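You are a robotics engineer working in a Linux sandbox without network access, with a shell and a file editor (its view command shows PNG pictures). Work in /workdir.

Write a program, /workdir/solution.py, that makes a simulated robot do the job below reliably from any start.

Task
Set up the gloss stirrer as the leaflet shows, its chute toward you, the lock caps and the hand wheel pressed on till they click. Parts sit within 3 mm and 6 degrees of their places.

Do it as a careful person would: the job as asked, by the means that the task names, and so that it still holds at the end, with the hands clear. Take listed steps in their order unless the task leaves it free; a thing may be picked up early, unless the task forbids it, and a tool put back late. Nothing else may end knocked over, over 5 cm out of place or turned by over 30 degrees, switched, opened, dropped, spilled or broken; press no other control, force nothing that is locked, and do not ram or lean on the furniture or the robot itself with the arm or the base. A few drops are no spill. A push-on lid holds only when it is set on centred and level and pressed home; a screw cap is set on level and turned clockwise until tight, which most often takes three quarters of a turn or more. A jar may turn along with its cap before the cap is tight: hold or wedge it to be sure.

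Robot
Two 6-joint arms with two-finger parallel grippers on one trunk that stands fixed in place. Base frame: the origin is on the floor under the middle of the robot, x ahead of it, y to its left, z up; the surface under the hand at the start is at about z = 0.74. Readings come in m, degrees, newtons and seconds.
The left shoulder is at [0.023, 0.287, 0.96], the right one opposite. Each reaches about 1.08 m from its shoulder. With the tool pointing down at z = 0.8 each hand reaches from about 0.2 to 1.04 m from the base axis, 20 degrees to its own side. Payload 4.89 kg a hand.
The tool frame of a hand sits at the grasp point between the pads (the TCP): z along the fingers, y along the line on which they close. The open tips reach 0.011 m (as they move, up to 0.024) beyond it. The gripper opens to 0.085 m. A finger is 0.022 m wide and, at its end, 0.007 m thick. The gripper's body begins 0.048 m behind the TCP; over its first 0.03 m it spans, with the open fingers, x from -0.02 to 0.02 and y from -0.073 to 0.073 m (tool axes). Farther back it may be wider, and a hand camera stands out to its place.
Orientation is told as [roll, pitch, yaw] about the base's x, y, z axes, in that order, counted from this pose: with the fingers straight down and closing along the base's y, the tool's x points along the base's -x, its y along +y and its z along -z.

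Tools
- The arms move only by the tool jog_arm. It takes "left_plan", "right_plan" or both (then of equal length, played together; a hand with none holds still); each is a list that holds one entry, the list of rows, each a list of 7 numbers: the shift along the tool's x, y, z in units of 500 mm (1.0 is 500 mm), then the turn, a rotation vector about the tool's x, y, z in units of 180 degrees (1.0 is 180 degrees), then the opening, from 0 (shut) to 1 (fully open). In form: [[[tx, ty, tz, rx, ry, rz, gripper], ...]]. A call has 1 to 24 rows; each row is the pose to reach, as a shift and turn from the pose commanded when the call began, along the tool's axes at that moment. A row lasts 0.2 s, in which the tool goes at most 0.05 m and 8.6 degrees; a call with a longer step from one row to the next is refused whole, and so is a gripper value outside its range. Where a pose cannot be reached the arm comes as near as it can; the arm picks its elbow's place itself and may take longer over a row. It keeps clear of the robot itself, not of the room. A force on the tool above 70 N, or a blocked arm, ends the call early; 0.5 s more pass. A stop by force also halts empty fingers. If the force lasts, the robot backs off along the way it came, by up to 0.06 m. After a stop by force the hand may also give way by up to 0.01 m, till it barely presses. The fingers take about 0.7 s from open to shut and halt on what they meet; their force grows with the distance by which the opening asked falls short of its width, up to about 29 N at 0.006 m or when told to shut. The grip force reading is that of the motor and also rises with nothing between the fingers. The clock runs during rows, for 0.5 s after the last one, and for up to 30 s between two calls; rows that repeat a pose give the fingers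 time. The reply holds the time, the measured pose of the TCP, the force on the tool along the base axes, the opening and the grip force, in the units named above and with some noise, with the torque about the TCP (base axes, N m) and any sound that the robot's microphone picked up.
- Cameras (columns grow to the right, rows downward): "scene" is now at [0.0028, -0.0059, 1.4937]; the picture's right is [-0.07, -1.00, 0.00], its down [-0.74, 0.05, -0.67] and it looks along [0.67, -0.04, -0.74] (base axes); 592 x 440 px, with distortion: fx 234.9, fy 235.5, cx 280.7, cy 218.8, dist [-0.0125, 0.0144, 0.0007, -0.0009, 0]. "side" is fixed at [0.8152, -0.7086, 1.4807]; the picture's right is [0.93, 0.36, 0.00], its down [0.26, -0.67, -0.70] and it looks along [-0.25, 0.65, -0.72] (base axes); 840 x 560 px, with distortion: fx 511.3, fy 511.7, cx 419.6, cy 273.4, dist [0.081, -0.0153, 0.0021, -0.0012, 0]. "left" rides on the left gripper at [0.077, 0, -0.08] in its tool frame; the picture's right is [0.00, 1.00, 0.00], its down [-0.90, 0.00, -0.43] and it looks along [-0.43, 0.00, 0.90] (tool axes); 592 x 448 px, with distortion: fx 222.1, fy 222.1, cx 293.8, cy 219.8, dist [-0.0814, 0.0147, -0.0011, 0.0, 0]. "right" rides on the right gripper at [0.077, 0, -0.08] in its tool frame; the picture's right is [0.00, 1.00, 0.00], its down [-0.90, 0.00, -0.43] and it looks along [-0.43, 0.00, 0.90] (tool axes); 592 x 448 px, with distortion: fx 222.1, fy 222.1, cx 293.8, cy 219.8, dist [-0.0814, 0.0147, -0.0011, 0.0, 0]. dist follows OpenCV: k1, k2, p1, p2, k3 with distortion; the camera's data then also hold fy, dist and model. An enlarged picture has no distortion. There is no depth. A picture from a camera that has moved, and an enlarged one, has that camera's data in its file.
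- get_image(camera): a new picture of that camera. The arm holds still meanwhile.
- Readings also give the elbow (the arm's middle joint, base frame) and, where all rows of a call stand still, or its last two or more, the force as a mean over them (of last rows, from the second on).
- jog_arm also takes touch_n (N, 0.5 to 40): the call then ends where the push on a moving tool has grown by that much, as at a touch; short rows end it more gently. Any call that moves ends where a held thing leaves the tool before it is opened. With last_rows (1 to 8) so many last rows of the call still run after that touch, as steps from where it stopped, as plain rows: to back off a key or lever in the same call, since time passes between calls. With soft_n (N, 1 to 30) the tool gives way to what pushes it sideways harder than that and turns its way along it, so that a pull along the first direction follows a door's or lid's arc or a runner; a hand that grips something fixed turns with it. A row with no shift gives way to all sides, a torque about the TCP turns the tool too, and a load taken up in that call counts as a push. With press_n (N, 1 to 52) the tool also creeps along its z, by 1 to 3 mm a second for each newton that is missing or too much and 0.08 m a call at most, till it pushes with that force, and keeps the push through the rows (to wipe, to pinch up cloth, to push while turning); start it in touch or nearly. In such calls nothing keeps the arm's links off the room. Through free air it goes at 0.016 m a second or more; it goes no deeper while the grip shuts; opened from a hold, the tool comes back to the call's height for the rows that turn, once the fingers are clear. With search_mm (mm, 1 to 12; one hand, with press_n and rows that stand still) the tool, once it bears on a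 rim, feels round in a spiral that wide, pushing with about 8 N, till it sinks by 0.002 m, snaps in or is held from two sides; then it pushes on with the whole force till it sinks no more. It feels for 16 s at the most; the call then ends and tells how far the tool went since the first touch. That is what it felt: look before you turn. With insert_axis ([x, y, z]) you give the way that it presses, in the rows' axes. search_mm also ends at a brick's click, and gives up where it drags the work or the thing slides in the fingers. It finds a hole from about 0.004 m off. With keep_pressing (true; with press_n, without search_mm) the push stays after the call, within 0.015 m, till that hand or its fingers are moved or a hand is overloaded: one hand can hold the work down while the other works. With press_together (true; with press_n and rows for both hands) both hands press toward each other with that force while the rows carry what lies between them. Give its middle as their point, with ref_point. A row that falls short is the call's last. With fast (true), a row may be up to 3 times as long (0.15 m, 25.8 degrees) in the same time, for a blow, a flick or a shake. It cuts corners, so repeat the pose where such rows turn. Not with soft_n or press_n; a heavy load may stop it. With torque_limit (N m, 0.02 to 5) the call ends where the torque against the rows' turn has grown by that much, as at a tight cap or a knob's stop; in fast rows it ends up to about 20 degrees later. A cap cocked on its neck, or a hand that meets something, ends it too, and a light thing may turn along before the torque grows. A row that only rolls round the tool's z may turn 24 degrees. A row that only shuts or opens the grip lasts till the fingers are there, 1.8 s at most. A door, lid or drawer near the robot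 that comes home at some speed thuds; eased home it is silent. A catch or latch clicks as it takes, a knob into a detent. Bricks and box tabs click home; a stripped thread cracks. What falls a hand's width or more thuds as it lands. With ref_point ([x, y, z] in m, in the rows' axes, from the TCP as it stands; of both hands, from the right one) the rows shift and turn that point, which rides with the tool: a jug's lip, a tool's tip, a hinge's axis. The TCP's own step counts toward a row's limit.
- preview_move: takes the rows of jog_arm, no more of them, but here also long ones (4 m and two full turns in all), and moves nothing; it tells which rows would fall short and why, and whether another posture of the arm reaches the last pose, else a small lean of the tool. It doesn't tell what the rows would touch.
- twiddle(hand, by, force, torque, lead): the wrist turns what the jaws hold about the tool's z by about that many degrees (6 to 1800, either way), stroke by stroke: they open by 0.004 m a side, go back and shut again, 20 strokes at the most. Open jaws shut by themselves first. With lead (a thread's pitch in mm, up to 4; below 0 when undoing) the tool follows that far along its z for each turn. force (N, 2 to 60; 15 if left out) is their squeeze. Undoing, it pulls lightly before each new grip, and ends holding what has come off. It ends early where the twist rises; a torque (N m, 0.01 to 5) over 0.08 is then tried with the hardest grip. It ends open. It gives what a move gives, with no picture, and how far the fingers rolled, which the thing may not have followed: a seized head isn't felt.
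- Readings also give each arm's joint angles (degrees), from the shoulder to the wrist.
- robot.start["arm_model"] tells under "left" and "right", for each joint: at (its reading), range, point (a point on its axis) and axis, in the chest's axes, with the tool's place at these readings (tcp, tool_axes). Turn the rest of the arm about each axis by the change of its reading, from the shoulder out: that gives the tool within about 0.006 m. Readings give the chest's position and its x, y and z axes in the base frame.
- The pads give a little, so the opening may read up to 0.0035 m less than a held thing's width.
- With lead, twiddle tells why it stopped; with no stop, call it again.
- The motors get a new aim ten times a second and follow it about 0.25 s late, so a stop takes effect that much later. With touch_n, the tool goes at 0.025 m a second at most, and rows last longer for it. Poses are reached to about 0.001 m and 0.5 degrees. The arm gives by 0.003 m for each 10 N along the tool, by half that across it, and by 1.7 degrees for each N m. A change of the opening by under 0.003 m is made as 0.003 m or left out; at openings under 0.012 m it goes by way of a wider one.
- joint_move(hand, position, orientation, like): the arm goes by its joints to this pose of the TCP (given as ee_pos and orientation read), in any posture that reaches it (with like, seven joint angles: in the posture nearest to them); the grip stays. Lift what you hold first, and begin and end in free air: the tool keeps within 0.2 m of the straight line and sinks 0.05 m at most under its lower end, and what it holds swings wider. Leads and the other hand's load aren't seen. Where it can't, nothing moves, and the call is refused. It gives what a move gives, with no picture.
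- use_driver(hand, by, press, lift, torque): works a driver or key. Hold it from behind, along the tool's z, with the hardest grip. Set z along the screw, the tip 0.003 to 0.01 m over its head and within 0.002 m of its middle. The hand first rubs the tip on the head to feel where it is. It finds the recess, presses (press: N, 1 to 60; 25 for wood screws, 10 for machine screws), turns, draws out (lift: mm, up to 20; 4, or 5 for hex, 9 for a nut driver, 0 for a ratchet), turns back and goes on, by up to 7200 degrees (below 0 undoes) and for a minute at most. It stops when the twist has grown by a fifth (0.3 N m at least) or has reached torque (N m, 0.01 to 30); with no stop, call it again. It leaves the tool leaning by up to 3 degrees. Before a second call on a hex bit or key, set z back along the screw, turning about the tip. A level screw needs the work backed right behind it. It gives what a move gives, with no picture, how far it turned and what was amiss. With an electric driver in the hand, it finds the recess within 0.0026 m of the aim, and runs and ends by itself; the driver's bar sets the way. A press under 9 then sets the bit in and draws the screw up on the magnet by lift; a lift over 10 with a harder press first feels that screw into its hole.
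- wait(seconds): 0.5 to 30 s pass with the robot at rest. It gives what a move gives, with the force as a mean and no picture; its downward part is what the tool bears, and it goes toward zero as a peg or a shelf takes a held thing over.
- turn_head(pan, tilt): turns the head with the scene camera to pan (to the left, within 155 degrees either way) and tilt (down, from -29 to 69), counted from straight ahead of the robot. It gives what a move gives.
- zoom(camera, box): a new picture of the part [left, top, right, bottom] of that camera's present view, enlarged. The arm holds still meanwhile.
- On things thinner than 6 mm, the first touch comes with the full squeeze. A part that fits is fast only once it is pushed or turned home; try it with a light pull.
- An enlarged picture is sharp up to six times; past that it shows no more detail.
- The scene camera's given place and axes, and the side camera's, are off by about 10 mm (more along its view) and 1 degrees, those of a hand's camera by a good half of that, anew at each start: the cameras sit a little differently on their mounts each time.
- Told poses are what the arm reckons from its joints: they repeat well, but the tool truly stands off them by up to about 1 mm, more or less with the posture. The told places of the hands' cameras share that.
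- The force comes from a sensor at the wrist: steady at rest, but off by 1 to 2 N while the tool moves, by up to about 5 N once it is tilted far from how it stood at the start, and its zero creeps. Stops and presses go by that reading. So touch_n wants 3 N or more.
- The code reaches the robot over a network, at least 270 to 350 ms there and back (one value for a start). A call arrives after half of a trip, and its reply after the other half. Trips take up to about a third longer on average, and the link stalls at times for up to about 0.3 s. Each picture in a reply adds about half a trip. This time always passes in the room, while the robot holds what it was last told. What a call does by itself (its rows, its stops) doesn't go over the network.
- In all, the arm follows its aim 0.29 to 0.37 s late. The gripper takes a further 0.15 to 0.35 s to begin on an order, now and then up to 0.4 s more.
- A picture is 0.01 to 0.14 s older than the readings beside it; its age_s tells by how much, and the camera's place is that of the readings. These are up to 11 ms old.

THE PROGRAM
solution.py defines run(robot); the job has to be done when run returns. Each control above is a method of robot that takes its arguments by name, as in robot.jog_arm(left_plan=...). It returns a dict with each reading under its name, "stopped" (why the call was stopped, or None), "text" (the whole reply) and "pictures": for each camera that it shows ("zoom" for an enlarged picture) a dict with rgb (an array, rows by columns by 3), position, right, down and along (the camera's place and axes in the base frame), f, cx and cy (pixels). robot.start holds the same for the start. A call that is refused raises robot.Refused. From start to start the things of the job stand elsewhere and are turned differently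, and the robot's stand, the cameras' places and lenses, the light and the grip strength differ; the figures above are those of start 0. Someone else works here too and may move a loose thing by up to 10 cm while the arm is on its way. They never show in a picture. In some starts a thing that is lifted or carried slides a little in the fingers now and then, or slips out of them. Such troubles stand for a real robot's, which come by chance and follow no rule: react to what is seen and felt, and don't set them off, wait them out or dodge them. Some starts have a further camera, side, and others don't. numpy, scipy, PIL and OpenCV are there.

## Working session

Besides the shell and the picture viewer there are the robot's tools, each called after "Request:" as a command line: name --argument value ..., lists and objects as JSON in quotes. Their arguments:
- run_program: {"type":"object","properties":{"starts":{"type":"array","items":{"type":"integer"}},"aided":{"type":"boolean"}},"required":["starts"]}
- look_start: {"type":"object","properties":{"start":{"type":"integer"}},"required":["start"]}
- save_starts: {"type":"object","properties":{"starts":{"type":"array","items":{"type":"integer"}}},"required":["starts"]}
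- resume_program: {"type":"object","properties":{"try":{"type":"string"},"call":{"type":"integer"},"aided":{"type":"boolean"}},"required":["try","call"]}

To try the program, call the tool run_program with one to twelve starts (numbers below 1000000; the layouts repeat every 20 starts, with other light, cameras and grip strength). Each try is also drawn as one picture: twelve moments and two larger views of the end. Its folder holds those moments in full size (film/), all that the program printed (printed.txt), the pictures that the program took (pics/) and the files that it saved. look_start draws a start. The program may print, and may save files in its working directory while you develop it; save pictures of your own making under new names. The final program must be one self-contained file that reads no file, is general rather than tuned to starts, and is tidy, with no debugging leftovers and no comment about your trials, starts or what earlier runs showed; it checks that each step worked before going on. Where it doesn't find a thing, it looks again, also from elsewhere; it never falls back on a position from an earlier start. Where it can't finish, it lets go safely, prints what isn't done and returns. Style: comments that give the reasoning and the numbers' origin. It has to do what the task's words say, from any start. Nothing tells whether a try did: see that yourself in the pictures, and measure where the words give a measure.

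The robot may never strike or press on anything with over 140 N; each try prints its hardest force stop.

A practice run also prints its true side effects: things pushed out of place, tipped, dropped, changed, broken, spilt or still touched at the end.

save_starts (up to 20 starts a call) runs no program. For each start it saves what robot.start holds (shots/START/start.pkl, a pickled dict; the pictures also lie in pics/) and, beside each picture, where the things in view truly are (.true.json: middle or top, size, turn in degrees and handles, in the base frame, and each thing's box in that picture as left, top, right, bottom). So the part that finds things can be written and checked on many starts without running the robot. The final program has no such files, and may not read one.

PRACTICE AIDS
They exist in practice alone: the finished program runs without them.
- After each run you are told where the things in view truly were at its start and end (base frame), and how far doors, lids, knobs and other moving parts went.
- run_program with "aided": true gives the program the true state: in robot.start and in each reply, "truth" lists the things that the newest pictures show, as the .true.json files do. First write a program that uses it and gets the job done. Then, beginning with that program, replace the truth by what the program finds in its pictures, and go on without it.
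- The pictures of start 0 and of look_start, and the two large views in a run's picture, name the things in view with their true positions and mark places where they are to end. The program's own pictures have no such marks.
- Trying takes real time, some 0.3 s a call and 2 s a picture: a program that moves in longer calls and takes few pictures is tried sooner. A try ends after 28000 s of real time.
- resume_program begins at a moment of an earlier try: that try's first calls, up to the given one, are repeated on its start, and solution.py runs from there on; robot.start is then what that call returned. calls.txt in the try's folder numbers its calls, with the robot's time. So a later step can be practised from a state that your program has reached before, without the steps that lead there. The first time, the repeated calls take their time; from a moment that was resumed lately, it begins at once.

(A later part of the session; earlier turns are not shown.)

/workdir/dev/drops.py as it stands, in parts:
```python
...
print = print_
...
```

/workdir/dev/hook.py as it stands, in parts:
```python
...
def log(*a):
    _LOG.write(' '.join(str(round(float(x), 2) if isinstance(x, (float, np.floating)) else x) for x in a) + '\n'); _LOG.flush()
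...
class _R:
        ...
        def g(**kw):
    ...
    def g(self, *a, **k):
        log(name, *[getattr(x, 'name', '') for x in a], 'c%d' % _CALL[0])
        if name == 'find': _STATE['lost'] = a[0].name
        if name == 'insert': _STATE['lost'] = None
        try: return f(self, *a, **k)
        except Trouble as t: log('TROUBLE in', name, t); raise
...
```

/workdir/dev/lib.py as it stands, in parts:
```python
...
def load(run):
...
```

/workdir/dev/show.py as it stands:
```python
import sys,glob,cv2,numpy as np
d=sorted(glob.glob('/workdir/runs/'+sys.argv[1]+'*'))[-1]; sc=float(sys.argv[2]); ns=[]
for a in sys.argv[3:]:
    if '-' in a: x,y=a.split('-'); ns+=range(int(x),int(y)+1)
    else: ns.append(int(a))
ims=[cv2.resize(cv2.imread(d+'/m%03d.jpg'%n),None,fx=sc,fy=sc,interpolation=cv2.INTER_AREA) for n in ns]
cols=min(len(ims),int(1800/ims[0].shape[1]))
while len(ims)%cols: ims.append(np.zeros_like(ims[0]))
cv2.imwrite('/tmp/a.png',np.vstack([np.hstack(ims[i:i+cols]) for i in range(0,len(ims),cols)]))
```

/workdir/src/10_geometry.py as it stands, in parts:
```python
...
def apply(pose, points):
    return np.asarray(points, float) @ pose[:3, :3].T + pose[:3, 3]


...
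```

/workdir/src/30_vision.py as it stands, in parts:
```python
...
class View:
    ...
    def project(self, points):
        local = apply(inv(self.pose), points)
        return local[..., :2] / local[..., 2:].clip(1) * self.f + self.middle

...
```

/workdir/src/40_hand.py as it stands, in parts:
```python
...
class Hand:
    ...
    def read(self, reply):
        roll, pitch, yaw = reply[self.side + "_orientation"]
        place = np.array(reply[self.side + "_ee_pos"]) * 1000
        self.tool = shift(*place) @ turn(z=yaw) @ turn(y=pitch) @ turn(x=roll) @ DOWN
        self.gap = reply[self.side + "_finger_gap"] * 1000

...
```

Request:
run_program --starts '[20,30,32,33]' --aided true

```text
start 20: the program ran to its end; ended at 2421 s after 1045 calls; force stops 0; side effects: none; picture: runs/015_start20/film.png
truly, at the start (base frame, m): stirrer bowl middle [0.774, 0.276, 0.777], turned -88.0 degrees; stirring paddle middle [0.641, 0.231, 0.795], turned -88.0 degrees; stirrer lid middle [0.755, -0.309, 0.757], turned -92.0 degrees; shaft bushing middle [0.627, -0.326, 0.754], turned -92.0 degrees; glitter chute middle [0.601, 0.313, 0.759], turned 93.0 degrees; lock cap middle [0.602, -0.39, 0.754], turned -92.0 degrees; lock cap middle [0.654, -0.391, 0.754], turned -92.0 degrees; hand wheel middle [0.511, -0.21, 0.76], turned 57.0 degrees; stirrer lid tray middle [0.703, -0.308, 0.746], turned -92.0 degrees; stirrer stand middle [0.688, -0.04, 0.789], turned -90.0 degrees; bowl tray middle [0.724, 0.274, 0.751], turned -88.0 degrees
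truly, at the end (base frame, m): stirrer bowl middle [0.69, -0.04, 0.787], turned -90.0 degrees; stirring paddle middle [0.731, 0.231, 0.753], turned 180.0 degrees; stirrer lid middle [0.755, -0.309, 0.757], turned -92.0 degrees; shaft bushing middle [0.692, -0.041, 0.768], turned -111.0 degrees; glitter chute middle [0.651, -0.025, 0.798], turned -121.0 degrees; lock cap middle [0.688, 0.043, 0.835], turned -110.0 degrees; lock cap middle [0.688, -0.123, 0.835], turned 176.0 degrees; hand wheel middle [0.658, -0.03, 0.782], turned -98.0 degrees; dishtowel middle [0.724, 0.576, 0.759], its own corners [[0.697, 0.661, 0.743], [0.618, 0.503, 0.743], [0.812, 0.485, 0.743], [0.76, 0.712, 0.743]], 31% lying open; stirrer lid tray middle [0.703, -0.308, 0.746], turned -92.0 degrees

start 30: the program ran to its end; ended at 1460 s after 533 calls; force stops 0; side effects: none; picture: runs/015_start30/film.png
truly, at the start (base frame, m): stirrer bowl middle [0.647, 0.391, 0.777], turned -83.0 degrees; stirring paddle middle [0.518, 0.334, 0.795], turned -83.0 degrees; stirrer lid middle [0.666, -0.205, 0.757], turned -96.0 degrees; shaft bushing middle [0.538, -0.211, 0.754], turned -96.0 degrees; glitter chute middle [0.521, 0.515, 0.755], turned -33.0 degrees; lock cap middle [0.508, -0.273, 0.754], turned -96.0 degrees; lock cap middle [0.56, -0.279, 0.754], turned -96.0 degrees; hand wheel middle [0.503, -0.126, 0.764], turned -113.0 degrees; stirrer lid tray middle [0.615, -0.199, 0.746], turned -96.0 degrees; bowl tray middle [0.597, 0.385, 0.751], turned -83.0 degrees; stirrer stand middle [0.588, 0.11, 0.789], turned -90.0 degrees; dishtowel middle [0.624, 0.726, 0.759], its own corners [[0.597, 0.811, 0.743], [0.518, 0.653, 0.743], [0.712, 0.635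, 0.743], [0.66, 0.862, 0.743]], 31% lying open
truly, at the end (base frame, m): stirrer bowl middle [0.588, 0.11, 0.787], turned -81.0 degrees; stirring paddle middle [0.588, 0.11, 0.809], turned -90.0 degrees; stirrer lid middle [0.588, 0.11, 0.827], turned -90.0 degrees; shaft bushing middle [0.588, 0.11, 0.838], turned -33.0 degrees; glitter chute middle [0.544, 0.11, 0.832], turned -66.0 degrees; lock cap middle [0.628, -0.168, 0.754], turned 108.0 degrees; lock cap middle [0.588, 0.193, 0.835], turned -103.0 degrees; hand wheel middle [0.588, 0.11, 0.869], turned -91.0 degrees; bowl tray middle [0.597, 0.385, 0.751], turned -82.0 degrees; stirrer lid tray middle [0.615, -0.199, 0.746], turned -96.0 degrees; dishtowel middle [0.624, 0.726, 0.759], its own corners [[0.597, 0.811, 0.743], [0.518, 0.653, 0.743], [0.712, 0.635, 0.743], [0.66, 0.862, 0.743]], 31% lying open

start 32: the program ran to its end; ended at 3036 s after 1441 calls; force stops 0; side effects: none; picture: runs/015_start32/film.png
truly, at the start (base frame, m): stirrer bowl middle [0.751, 0.229, 0.777], turned -95.0 degrees; stirring paddle middle [0.613, 0.2, 0.795], turned -95.0 degrees; stirrer lid middle [0.76, -0.31, 0.757], turned -90.0 degrees; shaft bushing middle [0.633, -0.33, 0.754], turned -90.0 degrees; glitter chute middle [0.59, 0.337, 0.759], turned 135.0 degrees; lock cap middle [0.61, -0.395, 0.754], turned -90.0 degrees; lock cap middle [0.662, -0.395, 0.754], turned -90.0 degrees; hand wheel middle [0.519, -0.151, 0.76], turned 157.0 degrees; bowl tray middle [0.701, 0.233, 0.751], turned -95.0 degrees; stirrer lid tray middle [0.708, -0.31, 0.746], turned -90.0 degrees; stirrer stand middle [0.688, -0.04, 0.789], turned -90.0 degrees
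truly, at the end (base frame, m): stirrer bowl middle [0.689, -0.04, 0.787], turned -98.0 degrees; stirring paddle middle [0.84, -0.057, 0.749], turned -98.0 degrees; stirrer lid middle [0.689, -0.04, 0.827], turned -90.0 degrees; shaft bushing middle [0.689, -0.04, 0.838], turned 105.0 degrees; glitter chute middle [0.645, -0.04, 0.832], turned 128.0 degrees; lock cap middle [0.689, 0.043, 0.835], turned -109.0 degrees; lock cap middle [0.755, -0.038, 0.835], turned -88.0 degrees; hand wheel middle [0.688, -0.04, 0.868], turned -90.0 degrees; dishtowel middle [0.724, 0.576, 0.759], its own corners [[0.697, 0.661, 0.743], [0.618, 0.503, 0.743], [0.812, 0.485, 0.743], [0.76, 0.712, 0.743]], 31% lying open; stirrer lid tray middle [0.708, -0.31, 0.746], turned -90.0 degrees

start 33: the program ran to its end; ended at 4649 s after 1506 calls; force stops 0; side effects: none; picture: runs/015_start33/film.png
truly, at the start (base frame, m): stirrer bowl middle [0.652, 0.263, 0.777], turned -78.0 degrees; stirring paddle middle [0.529, 0.195, 0.795], turned -78.0 degrees; stirrer lid middle [0.664, -0.33, 0.757], turned -91.0 degrees; shaft bushing middle [0.537, -0.349, 0.754], turned -91.0 degrees; glitter chute middle [0.488, 0.373, 0.755], turned 147.0 degrees; lock cap middle [0.513, -0.414, 0.754], turned -91.0 degrees; lock cap middle [0.565, -0.414, 0.754], turned -91.0 degrees; hand wheel middle [0.391, -0.215, 0.76], turned -14.0 degrees; bowl tray middle [0.603, 0.252, 0.751], turned -78.0 degrees; stirrer lid tray middle [0.612, -0.33, 0.746], turned -91.0 degrees; stirrer stand middle [0.588, -0.04, 0.789], turned -90.0 degrees; dishtowel middle [0.624, 0.576, 0.759], its own corners [[0.597, 0.661, 0.743], [0.518, 0.503, 0.743], [0.712, 0.485, 0.743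], [0.66, 0.712, 0.743]], 31% lying open; stirrer leaflet middle [0.89, 0.029, 0.873], turned -93.0 degrees
truly, at the end (base frame, m): stirrer bowl middle [0.598, -0.053, 0.812], turned 6.0 degrees; stirring paddle middle [0.557, 0.002, 0.772], turned 173.0 degrees; stirrer lid middle [0.714, -0.008, 0.76], turned -89.0 degrees; shaft bushing middle [0.596, -0.07, 0.771], turned 129.0 degrees; glitter chute middle [0.785, -0.075, 0.753], turned -22.0 degrees; lock cap middle [0.588, 0.044, 0.835], turned -89.0 degrees; lock cap middle [0.607, -0.05, 0.769], turned -111.0 degrees; hand wheel middle [0.624, -0.331, 0.764], turned 171.0 degrees; dishtowel middle [0.624, 0.576, 0.759], its own corners [[0.597, 0.661, 0.743], [0.518, 0.503, 0.743], [0.712, 0.485, 0.743], [0.66, 0.712, 0.743]], 31% lying open; stirrer lid tray middle [0.612, -0.33, 0.746], turned -91.0 degrees; bowl tray middle [0.603, 0.252, 0.751], turned -78.0 degrees
```

```bash
cd /workdir && cat > dev/dsum.sh <<'EOF'
#!/bin/bash
for d in /workdir/runs/$1*; do echo "== $(basename $d)"; grep -E '^(DROP|FITTED|FAILED|PRINT|TRUTH|put_down|Traceback)' $d/log.txt | sed -E 's/PRINT Trying again, as //; s/the (left|right) hand did not get where it should: /!/; /!emulated/d; s/ +/ /g; s/\. / /g; s/TRUTH [a-z ]+/@/; s/; the commanded.*//' | uniq -c | sed -E 's/^ +1 //; s/^ +([0-9]+) /\1x /' | tr '\n' ';' | sed -E 's/;(DROP)/\n\1/g' | cut -c1-${2:-420}; echo; done
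EOF
chmod +x dev/dsum.sh; dev/dsum.sh 015
```

```text
== 015_start20
DROP bowl [772 139 864.];@[774 175 783.] tilt 7;FITTED bowl
DROP paddle [769 -43 866.];@[828 -47 749.] tilt 90;4x !row 1 steps farther than a row can; nothing moved.;put_down c109;@[828 -46 774.] tilt 90;!row 1 steps farther than a row can; nothing moved.;!out of reach.;put_down c118;@[813 48 911.] tilt 72;!row 1 steps farther than a row can; nothing moved.;put_down c122;@[811 52 911.] tilt 72;!row 1 steps farther than a row can; nothing moved.;put_down c126;@[809 57 910.] ti
DROP left lock cap [ 727 -109 864.];@[ 602 -390 754.] tilt 0;@[ 714 -158 750.] tilt 0;FITTED left lock cap;@[688 43 835.] tilt 0;FITTED right lock cap
DROP bushing [ 627 -324 765.];@[ 627 -324 754.] tilt 0;the bushing does not sit right.;@[688 -39 768.] tilt 0;10x the bushing does not sit right.;FAILED bushing the bushing could not be fitted
DROP hand wheel [688 -39 885.];@[687 -40 798.] tilt 0;2x the hand wheel does not sit right.;@[655 -32 782.] tilt 50;9x the fingers met something on the way down to the hand wheel.;FAILED hand wheel the hand wheel could not be fitted
DROP chute [684 75 867.];@[661 121 753.] tilt 66;put_down c880;@[660 120 779.] tilt 66;@[715 297 757.] tilt 68;put_down c898;@[715 297 782.] tilt 67;@[727 298 758.] tilt 77;put_down c916;@[726 298 783.] tilt 76;@[701 276 764.] tilt 75;put_down c934;@[701 276 789.] tilt 75;@[734 276 777.] tilt 7;the chute does not sit right.;@[650 -28 799.] tilt 71;the fingers met something on the way down to the chute.;@[651 -27 799.

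== 015_start30
DROP bowl [656 208 865.];@[652 281 784.] tilt 8;FITTED bowl
DROP paddle [522 327 856.];@[518 334 795.] tilt 0;FITTED paddle
DROP lid [ 666 -204 862.];@[ 666 -205 757.] tilt 0;FITTED lid
DROP left lock cap [627 18 879.];@[ 508 -273 754.] tilt 0;@[708 -25 750.] tilt 0;FITTED left lock cap
DROP right lock cap [640 -21 879.];@[721 6 751.] tilt 90;@[588 193 835.] tilt 0;10x the fingers met something on the way down to the right lock cap.;put_down c304;@[722 6 775.] tilt 90;FAILED right lock cap the right lock cap could not be fitted;@[ 628 -168 754.] tilt 0
DROP bushing [618 -12 879.];@[615 -3 756.] tilt 138;put_down c354;@[615 -3 781.] tilt 138;@[ 583 -236 756.] tilt 70;put_down c366;@[ 584 -236 781.] tilt 71;@[ 580 -233 754.] tilt 0;FITTED bushing
DROP hand wheel [550 -59 879.];@[338 10 763.] tilt 43;put_down c430;@[339 9 788.] tilt 43;@[ 580 -234 764.] tilt 0;FITTED hand wheel
DROP chute [606 158 908.];@[606 175 841.] tilt 0;@[684 252 753.] tilt 66;put_down c505;@[683 253 778.] tilt 67;@[606 387 759.] tilt 0;FITTED chute;PRINT Not fitted: right lock cap.;

== 015_start32
DROP bowl [751 229 847.];@[752 229 777.] tilt 0;FITTED bowl
DROP paddle [771 -43 865.];@[838 -60 749.] tilt 90;11x !out of reach.;FAILED paddle the paddle could not be fitted
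DROP lid [759 -49 864.];@[809 -97 767.] tilt 8;FITTED lid;@[ 610 -395 754.] tilt 0;@[ 687 -344 754.] tilt 0
DROP left lock cap [753 -1 865.];@[743 -55 835.] tilt 0;FITTED left lock cap;@[688 43 835.] tilt 0;the right lock cap is not seen clearly enough to grip it.;@[754 -38 835.] tilt 1;the fingers missed the right lock cap.;9x the right lock cap is not seen clearly enough to grip it.;the fingers missed the right lock cap.;FAILED right lock cap the right lock cap could not be fitted
DROP bushing [ 723 -124 865.];@[ 716 -154 752.] tilt 70;put_down c875;@[ 717 -154 776.] tilt 70;@[ 717 -310 754.] tilt 0;2x the bushing did not go on.;put_down c923;FITTED bushing
DROP hand wheel [710 -7 964.];@[719 14 845.] tilt 0;11x the hand wheel did not click.;FAILED hand wheel the hand wheel could not be fitted
DROP chute [699 31 908.];@[692 177 757.] tilt 66;put_down c1416;@[692 177 783.] tilt 66;@[710 234 759.] tilt 0;FITTED chute;PRINT Not fitted: paddle, right lock cap, hand wheel.;

== 015_start33
DROP bowl [658 17 865.];@[668 53 785.] tilt 16;FITTED bowl
DROP paddle [615 35 863.];@[636 106 757.] tilt 88;put_down c100;@[636 106 781.] tilt 88;@[611 258 795.] tilt 0;FITTED paddle
DROP lid [594 -39 880.];@[703 -8 791.] tilt 43;4x the fingers met something on the way down to the lid.;@[701 -8 791.] tilt 43;7x the fingers met something on the way down to the lid.;FAILED lid the lid could not be fitted
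DROP left lock cap [651 22 880.];@[ 513 -414 754.] tilt 0;@[597 -3 768.] tilt 180;FITTED left lock cap;@[588 43 835.] tilt 0;9x the right lock cap is not seen clearly enough to grip it.;!out of reach.;@[598 -3 768.] tilt 180;2x !out of reach.;FAILED right lock cap the right lock cap could not be fitted
DROP bushing [ 603 -175 879.];@[ 592 -219 755.] tilt 70;put_down c823;@[ 592 -219 780.] tilt 70;@[ 620 -338 756.] tilt 70;put_down c838;@[ 621 -338 780.] tilt 70;@[ 621 -331 754.] tilt 0;3x the bushing does not sit right.;@[588 -41 818.] tilt 0;the bushing is not seen clearly enough to grip it.;@[594 -42 831.] tilt 23;@[588 -48 828.] tilt 14;the bushing is not seen clearly enough to grip it.;the bushing does not sit 
DROP hand wheel [ 605 -55 1007.];@[ 668 -149 764.] tilt 46;put_down c1255;@[ 668 -149 788.] tilt 47;@[ 624 -332 764.] tilt 0;the hand wheel did not go on.;the hand wheel does not sit in the fingers as it should.;put_down c1299;2x !out of reach.;put_down c1342;@[ 615 -328 767.] tilt 42;put_down c1369;@[ 615 -328 792.] tilt 42;the hand wheel did not go on.;the hand wheel does not sit in the fingers as it should.;put_do
DROP chute [616 -40 879.];@[785 -75 753.] tilt 66;11x the fingers met something on the way down to the chute.;FAILED chute the chute could not be fitted;PRINT Not fitted: lid, right lock cap, bushing, hand wheel, chute.;
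```

```bash
cd /workdir && f() { sed -n "/^DROP $2/,\$p" runs/015_start$1/log.txt | grep -v '^ m.* 0\.[0-4][0-9]* \[' | grep -v 'pinned by\|^TROUBLE\|^back_off\|^survey' | head -$3 | cut -c1-170; echo; }; f 20 paddle 42; f 32 paddle 24; f 30 'right lock' 26
```

```text
DROP paddle [769. -43. 866.]
PRINT Trying again, as the left hand did not get where it should: emulated: the held thing left the tool.
  c80 t204 {} [769.3 -42.9 952.1] F [-0.9, 0.3, -0.1] gap 0.0 
pick paddle c81
find paddle c81
TRUTH stirring paddle [828. -47. 749.] tilt 90
 m46 BOWL_TRAY 0.77 [723.1 274.4 740. ] tilt 0.0 yaw 2.2 d [26.36 33.77 -0.23] 0.7s
 m47 PADDLE 0.55 [610.6  19.9 749.7] tilt 86.6 yaw -9.3 d [  8.   -17.9  -50.48] 1.9s
 m48 PADDLE 0.51 [750.1  27.1 747.2] tilt 3.9 yaw 11.2 d [ 24.23 -18.45  -5.09] 1.8s
 m51 CHUTE 0.78 [598.5 313.3 743.7] tilt 0.6 yaw -0.0 d [-0.77 -1.22 -0.54] 0.6s
 m52 CHUTE 0.9 [599.1 313.7 743.1] tilt 0.1 yaw -0.0 d [ 0.58  0.28 -0.55] 1.3s
 m53 PADDLE 0.55 [784.9 -47.  751.4] tilt 2.3 yaw 100.7 d [-8.69  2.42 11.2 ] 2.2s
 m54 PADDLE_core 0.75 [870.4 -46.  783.5] tilt 117.2 yaw -177.8 d [ 29.55   1.91 -31.03] 9.0s
 m55 PADDLE 0.78 [869.7 -45.9 784.8] tilt 118.3 yaw -87.1 d [-0.24  0.12  0.51] 0.7s
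 m56 PADDLE 0.68 [775.5 -48.2 751.1] tilt 90.8 yaw -3.3 d [  1.6    0.67 -10.31] 3.0s
 m57 PADDLE_core 0.79 [780.3 -48.2 733.3] tilt 80.3 yaw 2.6 d [  5.72   0.69 -49.35] 7.3s
 m58 PADDLE 0.64 [776.2 -48.4 748.7] tilt 85.9 yaw 176.5 d [-3.58 -0.02 10.52] 0.8s
grasp merit 0.73 opening 26 tool [856.1 -44.8 770.6] [  19.   -0. -177.]
PRINT Trying again, as the left hand did not get where it should: row 1 steps farther than a row can; nothing moved.
  c92 t255 {} [ 787.7  -43.5 1033.8] F [0.2, -0.2, 0.4] gap 26.0 
pick paddle c93
grasp merit 0.73 opening 26 tool [856.1 -44.8 770.6] [  19.   -0. -177.]
PRINT Trying again, as the left hand did not get where it should: row 1 steps farther than a row can; nothing moved.
  c95 t261 {} [ 791.1  -42.7 1020.7] F [-0.1, 0.2, 0.1] gap 26.0 
pick paddle c96
grasp merit 0.73 opening 26 tool [856.1 -44.8 770.6] [  19.   -0. -177.]
PRINT Trying again, as the left hand did not get where it should: row 1 steps farther than a row can; nothing moved.
  c98 t268 {} [ 793.5  -41.5 1008.6] F [-0.4, 0.0, 0.1] gap 26.0 
pick paddle c99
grasp merit 0.73 opening 26 tool [856.1 -44.8 770.6] [  19.   -0. -177.]
PRINT Trying again, as the left hand did not get where it should: row 1 steps farther than a row can; nothing moved.
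  c101 t274 {} [797.4 -40.7 995.1] F [-0.3, 0.2, 0.4] gap 26.0 
pick paddle c102
grasp merit 0.73 opening 26 tool [856.1 -44.8 770.6] [  19.   -0. -177.]
 m59 PADDLE 0.85 [776.  -48.3 748.3] tilt 90.5 yaw -4.7 d [ 0.54 -0.19 -2.53] 1.5s
    NOT PINNED
grasp merit -0.06 opening 26 tool [856.3 -45.  770.1] [  19.   -0. -177.]
  c107 t291 {'touch_n': 4.0} [856.4 -44.4 770.4] F [-0.6, 0.3, 0.3] gap 26.0 
  c108 t293 {} [856.3 -44.4 770.3] F [-0.5, 0.3, 0.6] gap 12.0 
put_down c109
TRUTH stirring paddle [828. -46. 774.] tilt 90
 m60 PADDLE 0.81 [776.5 -48.9 773.4] tilt 90.6 yaw -3.5 d [ 0.16 -0.62 -0.03] 0.7s

DROP paddle [771. -43. 865.]
PRINT Trying again, as the left hand did not get where it should: emulated: the held thing left the tool.
  c83 t209 {} [770.8 -42.7 951.7] F [0.2, -0.4, 0.0] gap 0.0 
pick paddle c84
find paddle c84
TRUTH stirring paddle [838. -60. 749.] tilt 90
 m50 BOWL_TRAY 0.87 [699.7 233.  740. ] tilt 0.0 yaw -4.6 d [ 2.03 -6.93  0.56] 0.8s
 m51 PADDLE 0.56 [613.6  14.6 758. ] tilt 94.9 yaw 0.0 d [  5.85 -16.37 -48.81] 1.8s
 m54 CHUTE 0.76 [589.6 337.5 742.2] tilt 0.9 yaw -0.0 d [-0.92 -0.65 -1.25] 0.6s
 m55 CHUTE 0.89 [590.1 337.2 743.6] tilt 0.1 yaw -0.0 d [ 0.44 -0.15  1.39] 0.9s
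PRINT Trying again, as the left hand did not get where it should: out of reach.
  c90 t228 {} [ 783.2  -42.2 1050.7] F [-0.3, -0.5, 0.1] gap 0.0 
pick paddle c91
find paddle c91
 m56 BOWL_TRAY 0.86 [700.  233.1 740. ] tilt 0.0 yaw -4.6 d [ 2.32 -6.87  0.56] 0.6s
 m57 PADDLE 0.56 [616.4  21.3 752.4] tilt 83.1 yaw 1.0 d [  9.52 -11.7  -43.86] 2.0s
 m60 CHUTE 0.75 [590.  337.6 742. ] tilt 0.9 yaw -0.0 d [-0.57 -0.59 -1.4 ] 0.7s
 m61 CHUTE 0.89 [590.3 337.2 743.3] tilt 0.1 yaw -0.0 d [ 0.3  -0.17  1.25] 0.9s
PRINT Trying again, as the left hand did not get where it should: out of reach.
  c97 t248 {} [ 783.3  -42.4 1049.8] F [-0.2, 0.3, -0.3] gap 0.0 
pick paddle c98
find paddle c98
 m62 BOWL_TRAY 0.87 [699.9 233.  740. ] tilt 0.0 yaw -4.6 d [ 2.23 -6.91  0.57] 0.9s
 m63 PADDLE 0.63 [609.3  15.8 747.2] tilt 86.5 yaw -3.5 d [  2.65 -16.84 -52.2 ] 2.1s

DROP right lock cap [640. -21. 879.]
PRINT Trying again, as the right hand did not get where it should: emulated: the held thing left the tool.
  c197 t470 {} [641.5 -20.9 906.8] F [-0.4, -0.5, -0.2] gap 0.0 
pick right lock cap c198
find right lock cap c198
TRUTH lock cap [721.   6. 751.] tilt 90
TRUTH lock cap [588. 193. 835.] tilt 0
 m100 LID_TRAY 0.91 [ 612.9 -198.8  740.3] tilt 0.0 yaw -6.1 d [ 14.39 -28.83   0.74] 0.6s
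 m101 CAP 0.57 [ 538.5 -198.5  753.5] tilt 88.5 yaw -95.5 d [2.2  0.76 0.43] 0.2s
 m102 CAP 0.82 [ 532.3 -206.9  795.6] tilt 10.8 yaw 0.1 d [-7.12  1.75 51.46] 0.4s
 m103 BUSHING 1.0 [ 541.7 -212.7  741.3] tilt 11.9 yaw -0.0 d [ 1.46 -0.9  -2.44] 0.5s
 m104 BUSHING 0.96 [ 538.1 -210.6  744.1] tilt 0.3 yaw -0.0 d [-1.81  1.35  3.02] 0.5s
 m105 WHEEL 0.8 [ 503.2 -125.9  745.9] tilt 2.9 yaw -19.0 d [-0.16 -0.94  2.28] 0.7s
 m106 WHEEL 0.92 [ 502.7 -125.2  742.8] tilt 0.3 yaw -22.7 d [ 0.52  0.64 -3.03] 0.9s
grasp merit 8.0 opening 36 tool [ 527.2 -205.7  822.9] [ -2. -11.   0.]
find right lock cap c205
 m108 LID_TRAY 0.91 [ 612.7 -198.9  740.3] tilt 0.0 yaw -6.1 d [ 14.15 -28.92   0.72] 0.7s
 m109 CAP 0.55 [ 542.3 -199.   753.8] tilt 88.5 yaw -97.5 d [6.67 2.37 0.73] 0.3s
 m110 CAP 0.81 [ 531.5 -208.7  795.3] tilt 11.1 yaw -0.1 d [-11.08   1.05  50.81] 0.4s
 m111 BUSHING 1.0 [ 540.6 -212.5  743.4] tilt 11.1 yaw 0.0 d [ 1.55 -0.72 -0.38] 0.4s
 m112 BUSHING 0.96 [ 538.  -210.6  744.3] tilt 0.4 yaw 0.4 d [-0.97  1.09  1.06] 0.6s
 m113 WHEEL 0.82 [ 503.  -126.   745.7] tilt 2.9 yaw -18.8 d [-0.4  -1.01  2.08] 0.6s
 m114 WHEEL 0.95 [ 502.6 -125.3  742.8] tilt 0.2 yaw -22.3 d [ 0.62  0.66 -2.89] 0.8s
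grasp merit 8.0 opening 36 tool [ 527.2 -205.5  822.5] [-7. -9.  0.]
find right lock cap c212
 m116 LID_TRAY 0.91 [ 612.7 -198.8  740.2] tilt 0.0 yaw -6.1 d [ 14.19 -28.87   0.66] 0.6s
```

```bash
cd /workdir && g() { grep -B$3 -A$4 -m1 "$2" runs/015_start$1/log.txt | grep -v '^ m.* 0\.[0-4][0-9]* \[' | grep -v 'pinned by\|^TROUBLE\|^back_off\|^survey' | cut -c1-150; echo; }; g 30 'PRINT.*met something on the way down to the right' 12 8; g 33 'PRINT.*met something on the way down to the lid' 12 0;  g 33 'PRINT.*met something on the way down to the chute' 9 0; g 32 'PRINT.*missed the right' 14 12; g 32 'PRINT.*bushing did not go' 16 0; python3 - <<'EOF'
import json,glob
o=[]
for k in range(20):
    t=json.load(open(glob.glob('/workdir/shots/%d/pics/*scene*.true.json'%k)[0]))
    t=t if isinstance(t,list) else t.get('things',t)
    S=[x for x in t if 'stand' in x['name']][0]['centre']; L=[x for x in t if 'leaflet' in x['name']][0]
    o.append('%d S(%.0f,%.0f) L(%.0f,%.0f,%.0f)'%(k,S[0]*1000,S[1]*1000,(L['centre'][0]-S[0])*1000,(L['centre'][1]-S[1])*1000,L['yaw']))
print(' '.join(o)); print(L)
EOF
```

```text
 m127 CAP 0.91 [710.5  12.  752.9] tilt 87.0 yaw -43.6 d [3.2  6.25 4.05] 0.3s
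 m128 CAP 0.76 [712.4  12.3 752.2] tilt 85.2 yaw -45.4 d [ 1.61  0.08 -0.37] 0.3s
 m129 BUSHING 1.0 [ 541.6 -212.8  741.4] tilt 11.9 yaw -0.0 d [ 2.35 -0.94 -2.35] 0.4s
 m130 BUSHING 0.96 [ 538.2 -210.6  744. ] tilt 0.5 yaw 0.0 d [-1.62  1.35  2.8 ] 0.5s
 m131 WHEEL 0.81 [ 503.2 -126.   745.6] tilt 3.0 yaw -18.8 d [-0.21 -1.    2.04] 0.6s
 m132 WHEEL 0.94 [ 502.8 -125.3  742.6] tilt 0.1 yaw -22.4 d [ 0.59  0.64 -2.98] 0.9s
grasp merit 4.29 opening 36 tool [721.9   1.3 770.5] [ 12.  -9. 135.]
 m133 CAP 0.89 [713.1  13.8 750. ] tilt 90.4 yaw -41.8 d [ 1.23  1.98 -3.08] 0.2s
    NOT PINNED
grasp merit 2.84 opening 36 tool [726.    5.1 771.7] [ 32.  -5. 135.]
  c230 t533 {'touch_n': 4.0} [737.1  -1.7 800.6] F [-0.2, -0.8, -1.0] gap 36.1 stopped in row 6 (right hand): the force on the tool changed by as much
PRINT Trying again, as the fingers met something on the way down to the right lock cap.
  c231 t535 {} [737.1  -1.7 800.6] F [-0.3, -0.9, -0.8] gap 36.1 
pick right lock cap c232
grasp merit 2.84 opening 36 tool [726.    5.1 771.7] [ 32.  -5. 135.]
 m134 CAP 0.92 [713.6  13.5 750.3] tilt 89.9 yaw -41.8 d [ 0.49 -0.3   0.41] 0.3s
grasp merit 2.84 opening 36 tool [726.3   4.9 771.9] [ 32.  -5. 134.]
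  c236 t547 {'touch_n': 4.0} [734.7   0.3 792.3] F [-0.6, -0.6, 0.3] gap 36.1 stopped in row 8 (right hand): the force on the tool changed by as much 

 m110 LID_core 0.83 [693.1 -10.1 781.4] tilt 42.6 yaw 15.2 d [-2.15 -5.99 37.28] 6.6s
 m111 LID 0.88 [693.4 -10.1 780.6] tilt 42.6 yaw 1.2 d [ 0.29  0.05 -0.77] 2.6s
 m112 LID 0.85 [693.9  -9.9 780.8] tilt 42.5 yaw 1.2 d [0.4  0.19 0.13] 2.9s
grasp merit 7.24 opening 46 tool [708.7  -5.6 807.5] [ -16.   -8. -171.]
 m113 LID 0.92 [693.8  -9.8 781.4] tilt 42.7 yaw 1.3 d [0.02 0.02 0.6 ] 2.4s
grasp merit 7.24 opening 46 tool [708.6  -5.6 807.8] [ -16.   -8. -171.]
  c155 t473 {'touch_n': 4.0} [709.9  -5.2 813.2] F [1.6, -1.6, 1.4] gap 45.5 stopped in row 20 (right hand): the force on the tool changed by as much 
PRINT Trying again, as the fingers met something on the way down to the lid.

 m1801 CHUTE 0.91 [787.1 -60.9 745.6] tilt 66.8 yaw -99.1 d [ 9.19  6.83 -3.65] 0.5s
 m1802 CHUTE 0.77 [787.3 -61.  746.1] tilt 66.2 yaw -100.7 d [-0.49  0.14  0.7 ] 0.5s
 m1803 CHUTE 0.75 [785.9 -60.5 748.5] tilt 67.6 yaw -96.6 d [-1.71  0.42 -0.94] 1.8s
grasp merit 6.8 opening 46 tool [783.6 -83.5 769.3] [ 0.  0. 81.]
 m1804 CHUTE 0.87 [786.6 -61.2 746.8] tilt 66.3 yaw -96.5 d [-0.66 -0.24  0.67] 0.4s
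grasp merit 6.8 opening 46 tool [782.9 -83.7 769.6] [ 0.  0. 81.]
  c1441 t4513 {'touch_n': 4.0} [783.5 -83.3 799.4] F [-0.3, -0.5, 0.6] gap 46.4 stopped in row 9 (left hand): the force on the tool changed by as much
PRINT Trying again, as the fingers met something on the way down to the chute.

 m268 WHEEL 0.82 [ 519.5 -150.   738.5] tilt 0.2 yaw -112.8 d [0.31 0.07 0.51] 1.4s
grasp merit 8.0 opening 36 tool [ 622.8 -330.3  826.9] [ 2. -9.  0.]
 m269 CAP 0.72 [ 644.4 -324.9  747.9] tilt 71.4 yaw -149.1 d [ 10.8    0.14 -58.13] 0.3s
    NOT PINNED
grasp merit -12.62 opening 36 tool [ 635.3 -330.   767.1] [ 0.  0. 29.]
grasp merit -12.62 opening 36 tool [ 635.3 -330.   767.1] [ 0.  0. 29.]
 m270 CAP 0.68 [ 645.  -323.6  745.1] tilt 71.3 yaw -156.2 d [ 0.27  2.07 -2.76] 0.3s
    NOT PINNED
grasp merit -14.11 opening 36 tool [ 635.5 -327.9  768.4] [ 0.  0. 24.]
  c351 t806 {} [ 636.1 -327.   817.9] F [-1.0, 0.4, 0.2] gap 35.5 
  c353 t811 {'touch_n': 4.0} [ 635.2 -328.3  768.5] F [-0.8, 0.4, 0.8] gap 35.5 
  c354 t813 {} [ 635.2 -328.3  768.6] F [-0.9, 0.6, 0.9] gap 25.7 
  c355 t815 {} [ 635.3 -328.3  768.7] F [-1.1, 0.5, 0.8] gap 36.3 
PRINT Trying again, as the fingers missed the right lock cap.
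  c356 t817 {} [ 635.3 -328.3  768.6] F [-0.8, 0.4, 0.6] gap 36.3 
pick right lock cap c357
grasp merit -14.11 opening 36 tool [ 635.5 -327.9  768.4] [ 0.  0. 24.]
find right lock cap c359
 m272 LID_TRAY 0.95 [ 707.  -310.4  739.9] tilt 0.0 yaw -0.0 d [9.18 9.88 0.47] 0.8s
 m273 CAP 0.56 [ 623.2 -322.5  752.3] tilt 85.4 yaw -43.3 d [-0.66 -1.82 -0.1 ] 0.3s
 m274 CAP 0.84 [ 626.9 -328.7  799.1] tilt 8.9 yaw 0.1 d [-4.85  0.04 55.66] 0.4s
 m275 BUSHING 1.0 [ 635.5 -329.8  744.7] tilt 8.4 yaw -0.0 d [1.07 0.46 1.18] 0.5s
 m276 BUSHING 0.9 [ 633.2 -329.6  745.7] tilt 0.7 yaw -0.2 d [-0.97  0.23  1.03] 0.6s

 m824 BUSHING 0.74 [ 696.9  -37.4 1052.1] tilt 0.4 yaw 95.0 d [-0.05  0.17  0.25] 0.2s
  c897 t1842 {'touch_n': 4.0} [687.  -40.3 900.8] F [0.2, 0.7, -1.0] gap 25.4 
 m825 BUSHING 0.75 [686.2 -40.1 869.4] tilt 0.2 yaw 95.0 d [-0.23  0.16  4.3 ] 0.3s
    NOT PINNED
  c899 t1844 {} [687.  -40.5 894.3] F [-0.1, 0.6, -0.4] gap 25.4 
  c900 t1848 {'touch_n': 4.0} [687.3 -40.3 871. ] F [0.5, 0.7, 0.0] gap 25.4 stopped in row 15 (right hand): the force on the tool changed by as much 
touch at 12.29
 m826 BUSHING 0.74 [686.2 -40.3 839.8] tilt 0.2 yaw 95.0 d [-0.37  0.01  0.12] 0.3s
  c902 t1851 {'touch_n': 10} [687.2 -40.3 871. ] F [0.3, 0.7, -0.4] gap 25.4 stopped in row 5 (right hand): the force on the tool changed by as much a
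firm push 12.27
  c903 t1855 {'press_n': 10, 'search_mm': 3} [688.1 -40.5 863.1] F [0.0, 1.1, 0.7] gap 25.4 the right tool went since the first touch: [0.0012, 0.0, -
after search 4.37
PRINT Trying again, as the bushing did not go on.
Traceback (most recent call last):
  File "<stdin>", line 6, in <module>
IndexError: list index out of range
```

```bash
cd /workdir && python3 - <<'EOF'
import json,glob
o=[]
for k in range(20):
    T={}
    for f in glob.glob('/workdir/shots/%d/pics/*.true.json'%k):
        t=json.load(open(f)); t=t if isinstance(t,list) else t.get('things',t)
        T.update({x['name']:x for x in t})
    S=T['stirrer stand']['centre']; L=T.get('stirrer leaflet')
    o.append('%d S(%.0f,%.0f)'%(k,S[0]*1000,S[1]*1000)+(' L(%.0f,%.0f,%.0f)'%((L['centre'][0]-S[0])*1000,(L['centre'][1]-S[1])*1000,L['yaw']) if L else ''))
print('; '.join(o)); print(L)
import pickle
s=pickle.load(open('/workdir/shots/0/start.pkl','rb'))
for j in s['arm_model']['right']['joints'] if isinstance(s['arm_model']['right'],dict) and 'joints' in s['arm_model']['right'] else s['arm_model']['right'].items(): print(j)
EOF
python3 dev/show.py 015_start33 0.75 110 113 1801 1804; python3 - <<'EOF'
import cv2,numpy as np,glob
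a=cv2.imread('/tmp/a.png')
b=[cv2.resize(cv2.imread(f),(444,336)) for f in ['/workdir/runs/015_start30/m127.jpg','/workdir/runs/015_start30/m133.jpg','/workdir/runs/015_start32/m825.jpg','/workdir/runs/015_start32/m826.jpg']]
cv2.imwrite('/tmp/a.png',np.vstack([a,np.hstack(b)]))
EOF
```

```text
0 S(688,-40) L(300,0,-90); 1 S(638,60); 2 S(638,10); 3 S(588,10) L(300,6,-92); 4 S(638,10) L(299,51,-87); 5 S(688,-40) L(304,23,-89); 6 S(688,-90); 7 S(738,-40); 8 S(588,-40) L(311,14,-90); 9 S(688,10); 10 S(588,110) L(295,12,-91); 11 S(588,10); 12 S(688,-40); 13 S(588,-40) L(302,69,-93); 14 S(638,-40); 15 S(588,60) L(293,15,-93); 16 S(638,-90) L(300,0,-90); 17 S(588,60) L(289,24,-90); 18 S(688,60); 19 S(588,60) L(305,42,-90)
{'name': 'stirrer leaflet', 'centre': [0.893, 0.102, 0.873], 'size': [0.42, 0.193, 0.265], 'yaw': -90.0, 'tilt': 0, 'foot_top_z': [0.74, 1.005], 'box': [105, 283, 330, 453]}
('at', [0.75, 18.99, 0.0, 88.22, 107.12, 89.98, 0.7])
('range', [[-170.0, 170.0], [-95.0, 112.0], [0.0, 0.0], [2.0, 164.0], [-66.0, 273.0], [-170.0, 170.0], [-175.0, 175.0]])
('point', [[0.06, -0.42, 0.0], [0.0582, -0.282, 0.0], [0.0582, -0.282, 0.0], [0.1982, -0.4112, 0.4019], [0.5726, -0.4063, 0.2858], [0.5709, -0.2793, 0.2858], [0.6708, -0.2779, 0.1857]])
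('axis', [[0.0, 0.0, 1.0], [-0.0131, 0.9999, 0.0], [0.0, 0.0, 0.0], [-0.0131, 0.9999, 0.0], [0.0131, -0.9999, 0.0], [-0.9999, -0.0131, 0.0018], [-0.0018, 0.0003, -1.0]])
('slides', [False, False, False, False, False, False, False])
('tcp', [0.6705, -0.2779, 0.0436])
('tool_axes', [[-1.0, -0.001, 0.0018], [-0.001, 1.0, 0.0003], [-0.0018, 0.0003, -1.0]])
```

View /tmp/a.png

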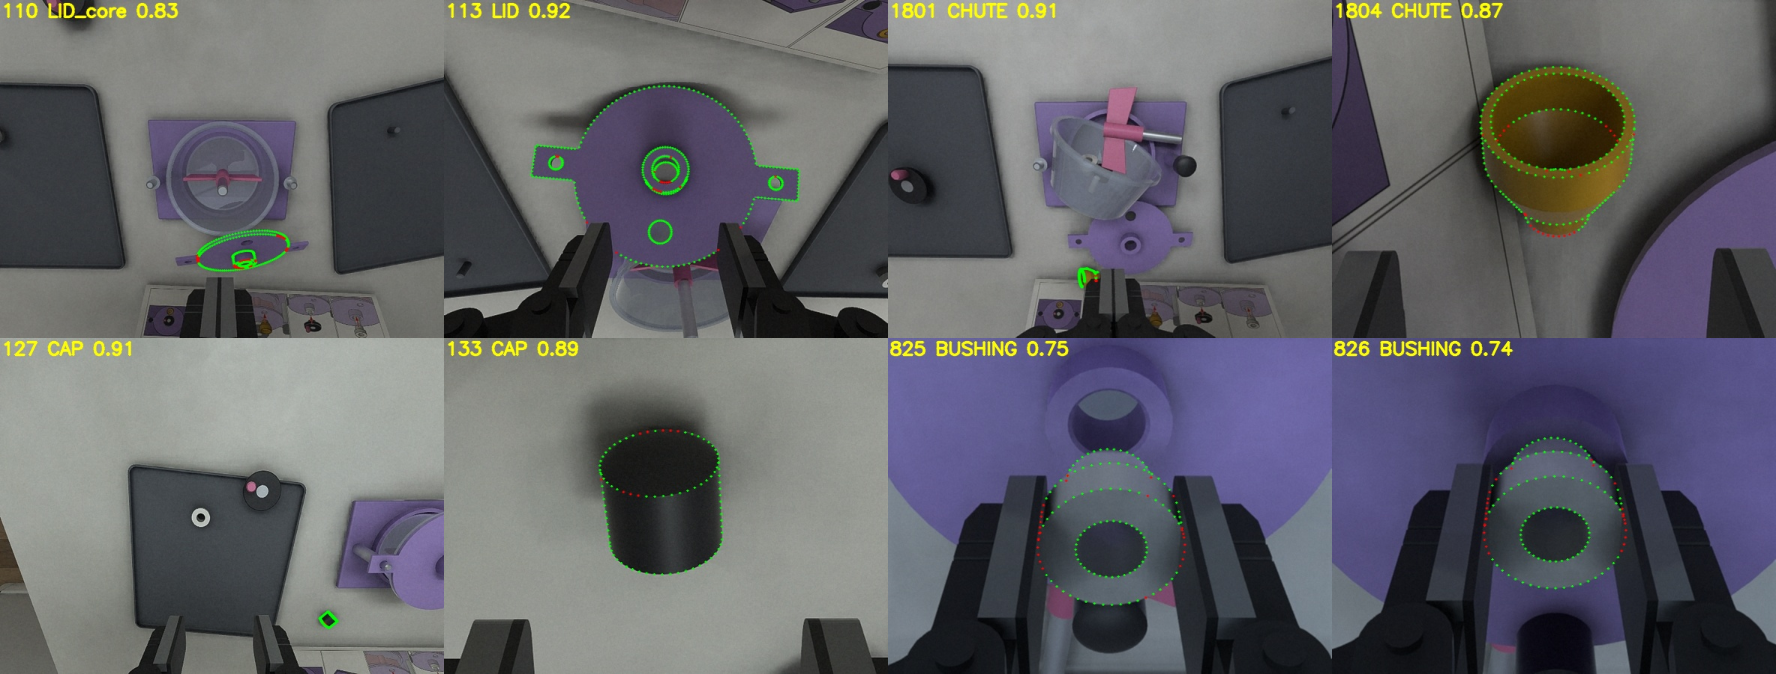

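```bash
cd /workdir && cat > dev/t9.py <<'EOF'
exec(open('/workdir/dev/lib.py').read())
import json
c=json.load(open('/workdir/start0/pics/000_side.json')); 
K=np.array([[c['f'],0,c['cx']],[0,c['fy'],c['cy']],[0,0,1]]); R=np.array([c['right'],c['down'],c['along']]).T
for px,z in(((757,161),1005),((779,360),1005),((585,426),740),((610,250),740)):
    u=cv2.undistortPoints(np.array([[px]],float),K,np.array(c['dist']))[0,0]; d=R@np.r_[u,1]; e=np.array(c['position'])*1000
    print(px,e+d*(z-e[2])/d[2]-[688,-40,740])
from collections import defaultdict
S=defaultdict(list)
for run in ('013_start21','013_start24','013_start27','013_start28','013_start29','013_start35','013_start36','012_start26','015_start30'):
    for n,r in load(run).items():
        if r['name'] in ('CAP','WHEEL','BUSHING') and r['radius'] in (25,15,8) and r['q']>0.72:
            v=r['v']; mask=np.zeros(v.rgb.shape[:2],np.uint8)
            hull=cv2.convexHull(v.project(apply(r['fit'],r['shape'].points)).astype(np.int32)); cv2.fillConvexPoly(mask,hull,1)
            away=cv2.distanceTransform(1-mask,cv2.DIST_L2,3)/np.sqrt(mask.sum()+1); g=v.smooth.mean(2)
            S[r['name']].append((round(np.median(g[mask>0])/np.median(g[abs(away-0.2)<0.1]),2),run[-2:]+':%d'%n))
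for k,v in S.items(): v.sort(); print(k,len(v),[x[0] for x in v[::6]],v[:4],v[-8:])
EOF
python3 dev/t9.py
```

```text
(757, 161) [372.33 192.94 265.  ]
(779, 360) [ 371.14 -216.56  265.  ]
(585, 426) [ 225.37 -209.28    0.  ]
(610, 250) [215.59 214.58   0.  ]
CAP 94 [0.2, 0.2, 0.26, 0.54, 0.57, 0.59, 0.61, 0.62, 0.63, 0.64, 0.65, 0.66, 0.67, 0.7, 0.7, 0.74] [(0.2, '30:134'), (0.2, '30:135'), (0.2, '30:136'), (0.2, '30:137')] [(0.71, '30:87'), (0.71, '36:27'), (0.72, '24:26'), (0.73, '26:27'), (0.74, '29:64'), (2.89, '30:110'), (2.89, '30:118'), (2.9, '30:102')]
BUSHING 49 [0.49, 1.45, 2.71, 2.76, 2.81, 2.84, 2.85, 2.88, 2.9] [(0.49, '30:155'), (0.51, '30:156'), (1.05, '30:152'), (1.1, '30:166')] [(2.87, '30:111'), (2.88, '24:29'), (2.88, '30:120'), (2.88, '35:57'), (2.89, '29:30'), (2.89, '30:73'), (2.89, '30:90'), (2.9, '30:33')]
WHEEL 48 [0.25, 0.31, 0.4, 0.44, 0.48, 0.71, 0.72, 0.72] [(0.25, '29:80'), (0.26, '27:62'), (0.28, '21:64'), (0.28, '30:253')] [(0.72, '30:122'), (0.72, '30:131'), (0.72, '30:157'), (0.72, '30:34'), (0.72, '30:74'), (0.72, '30:75'), (0.72, '30:91'), (0.72, '30:92')]
```

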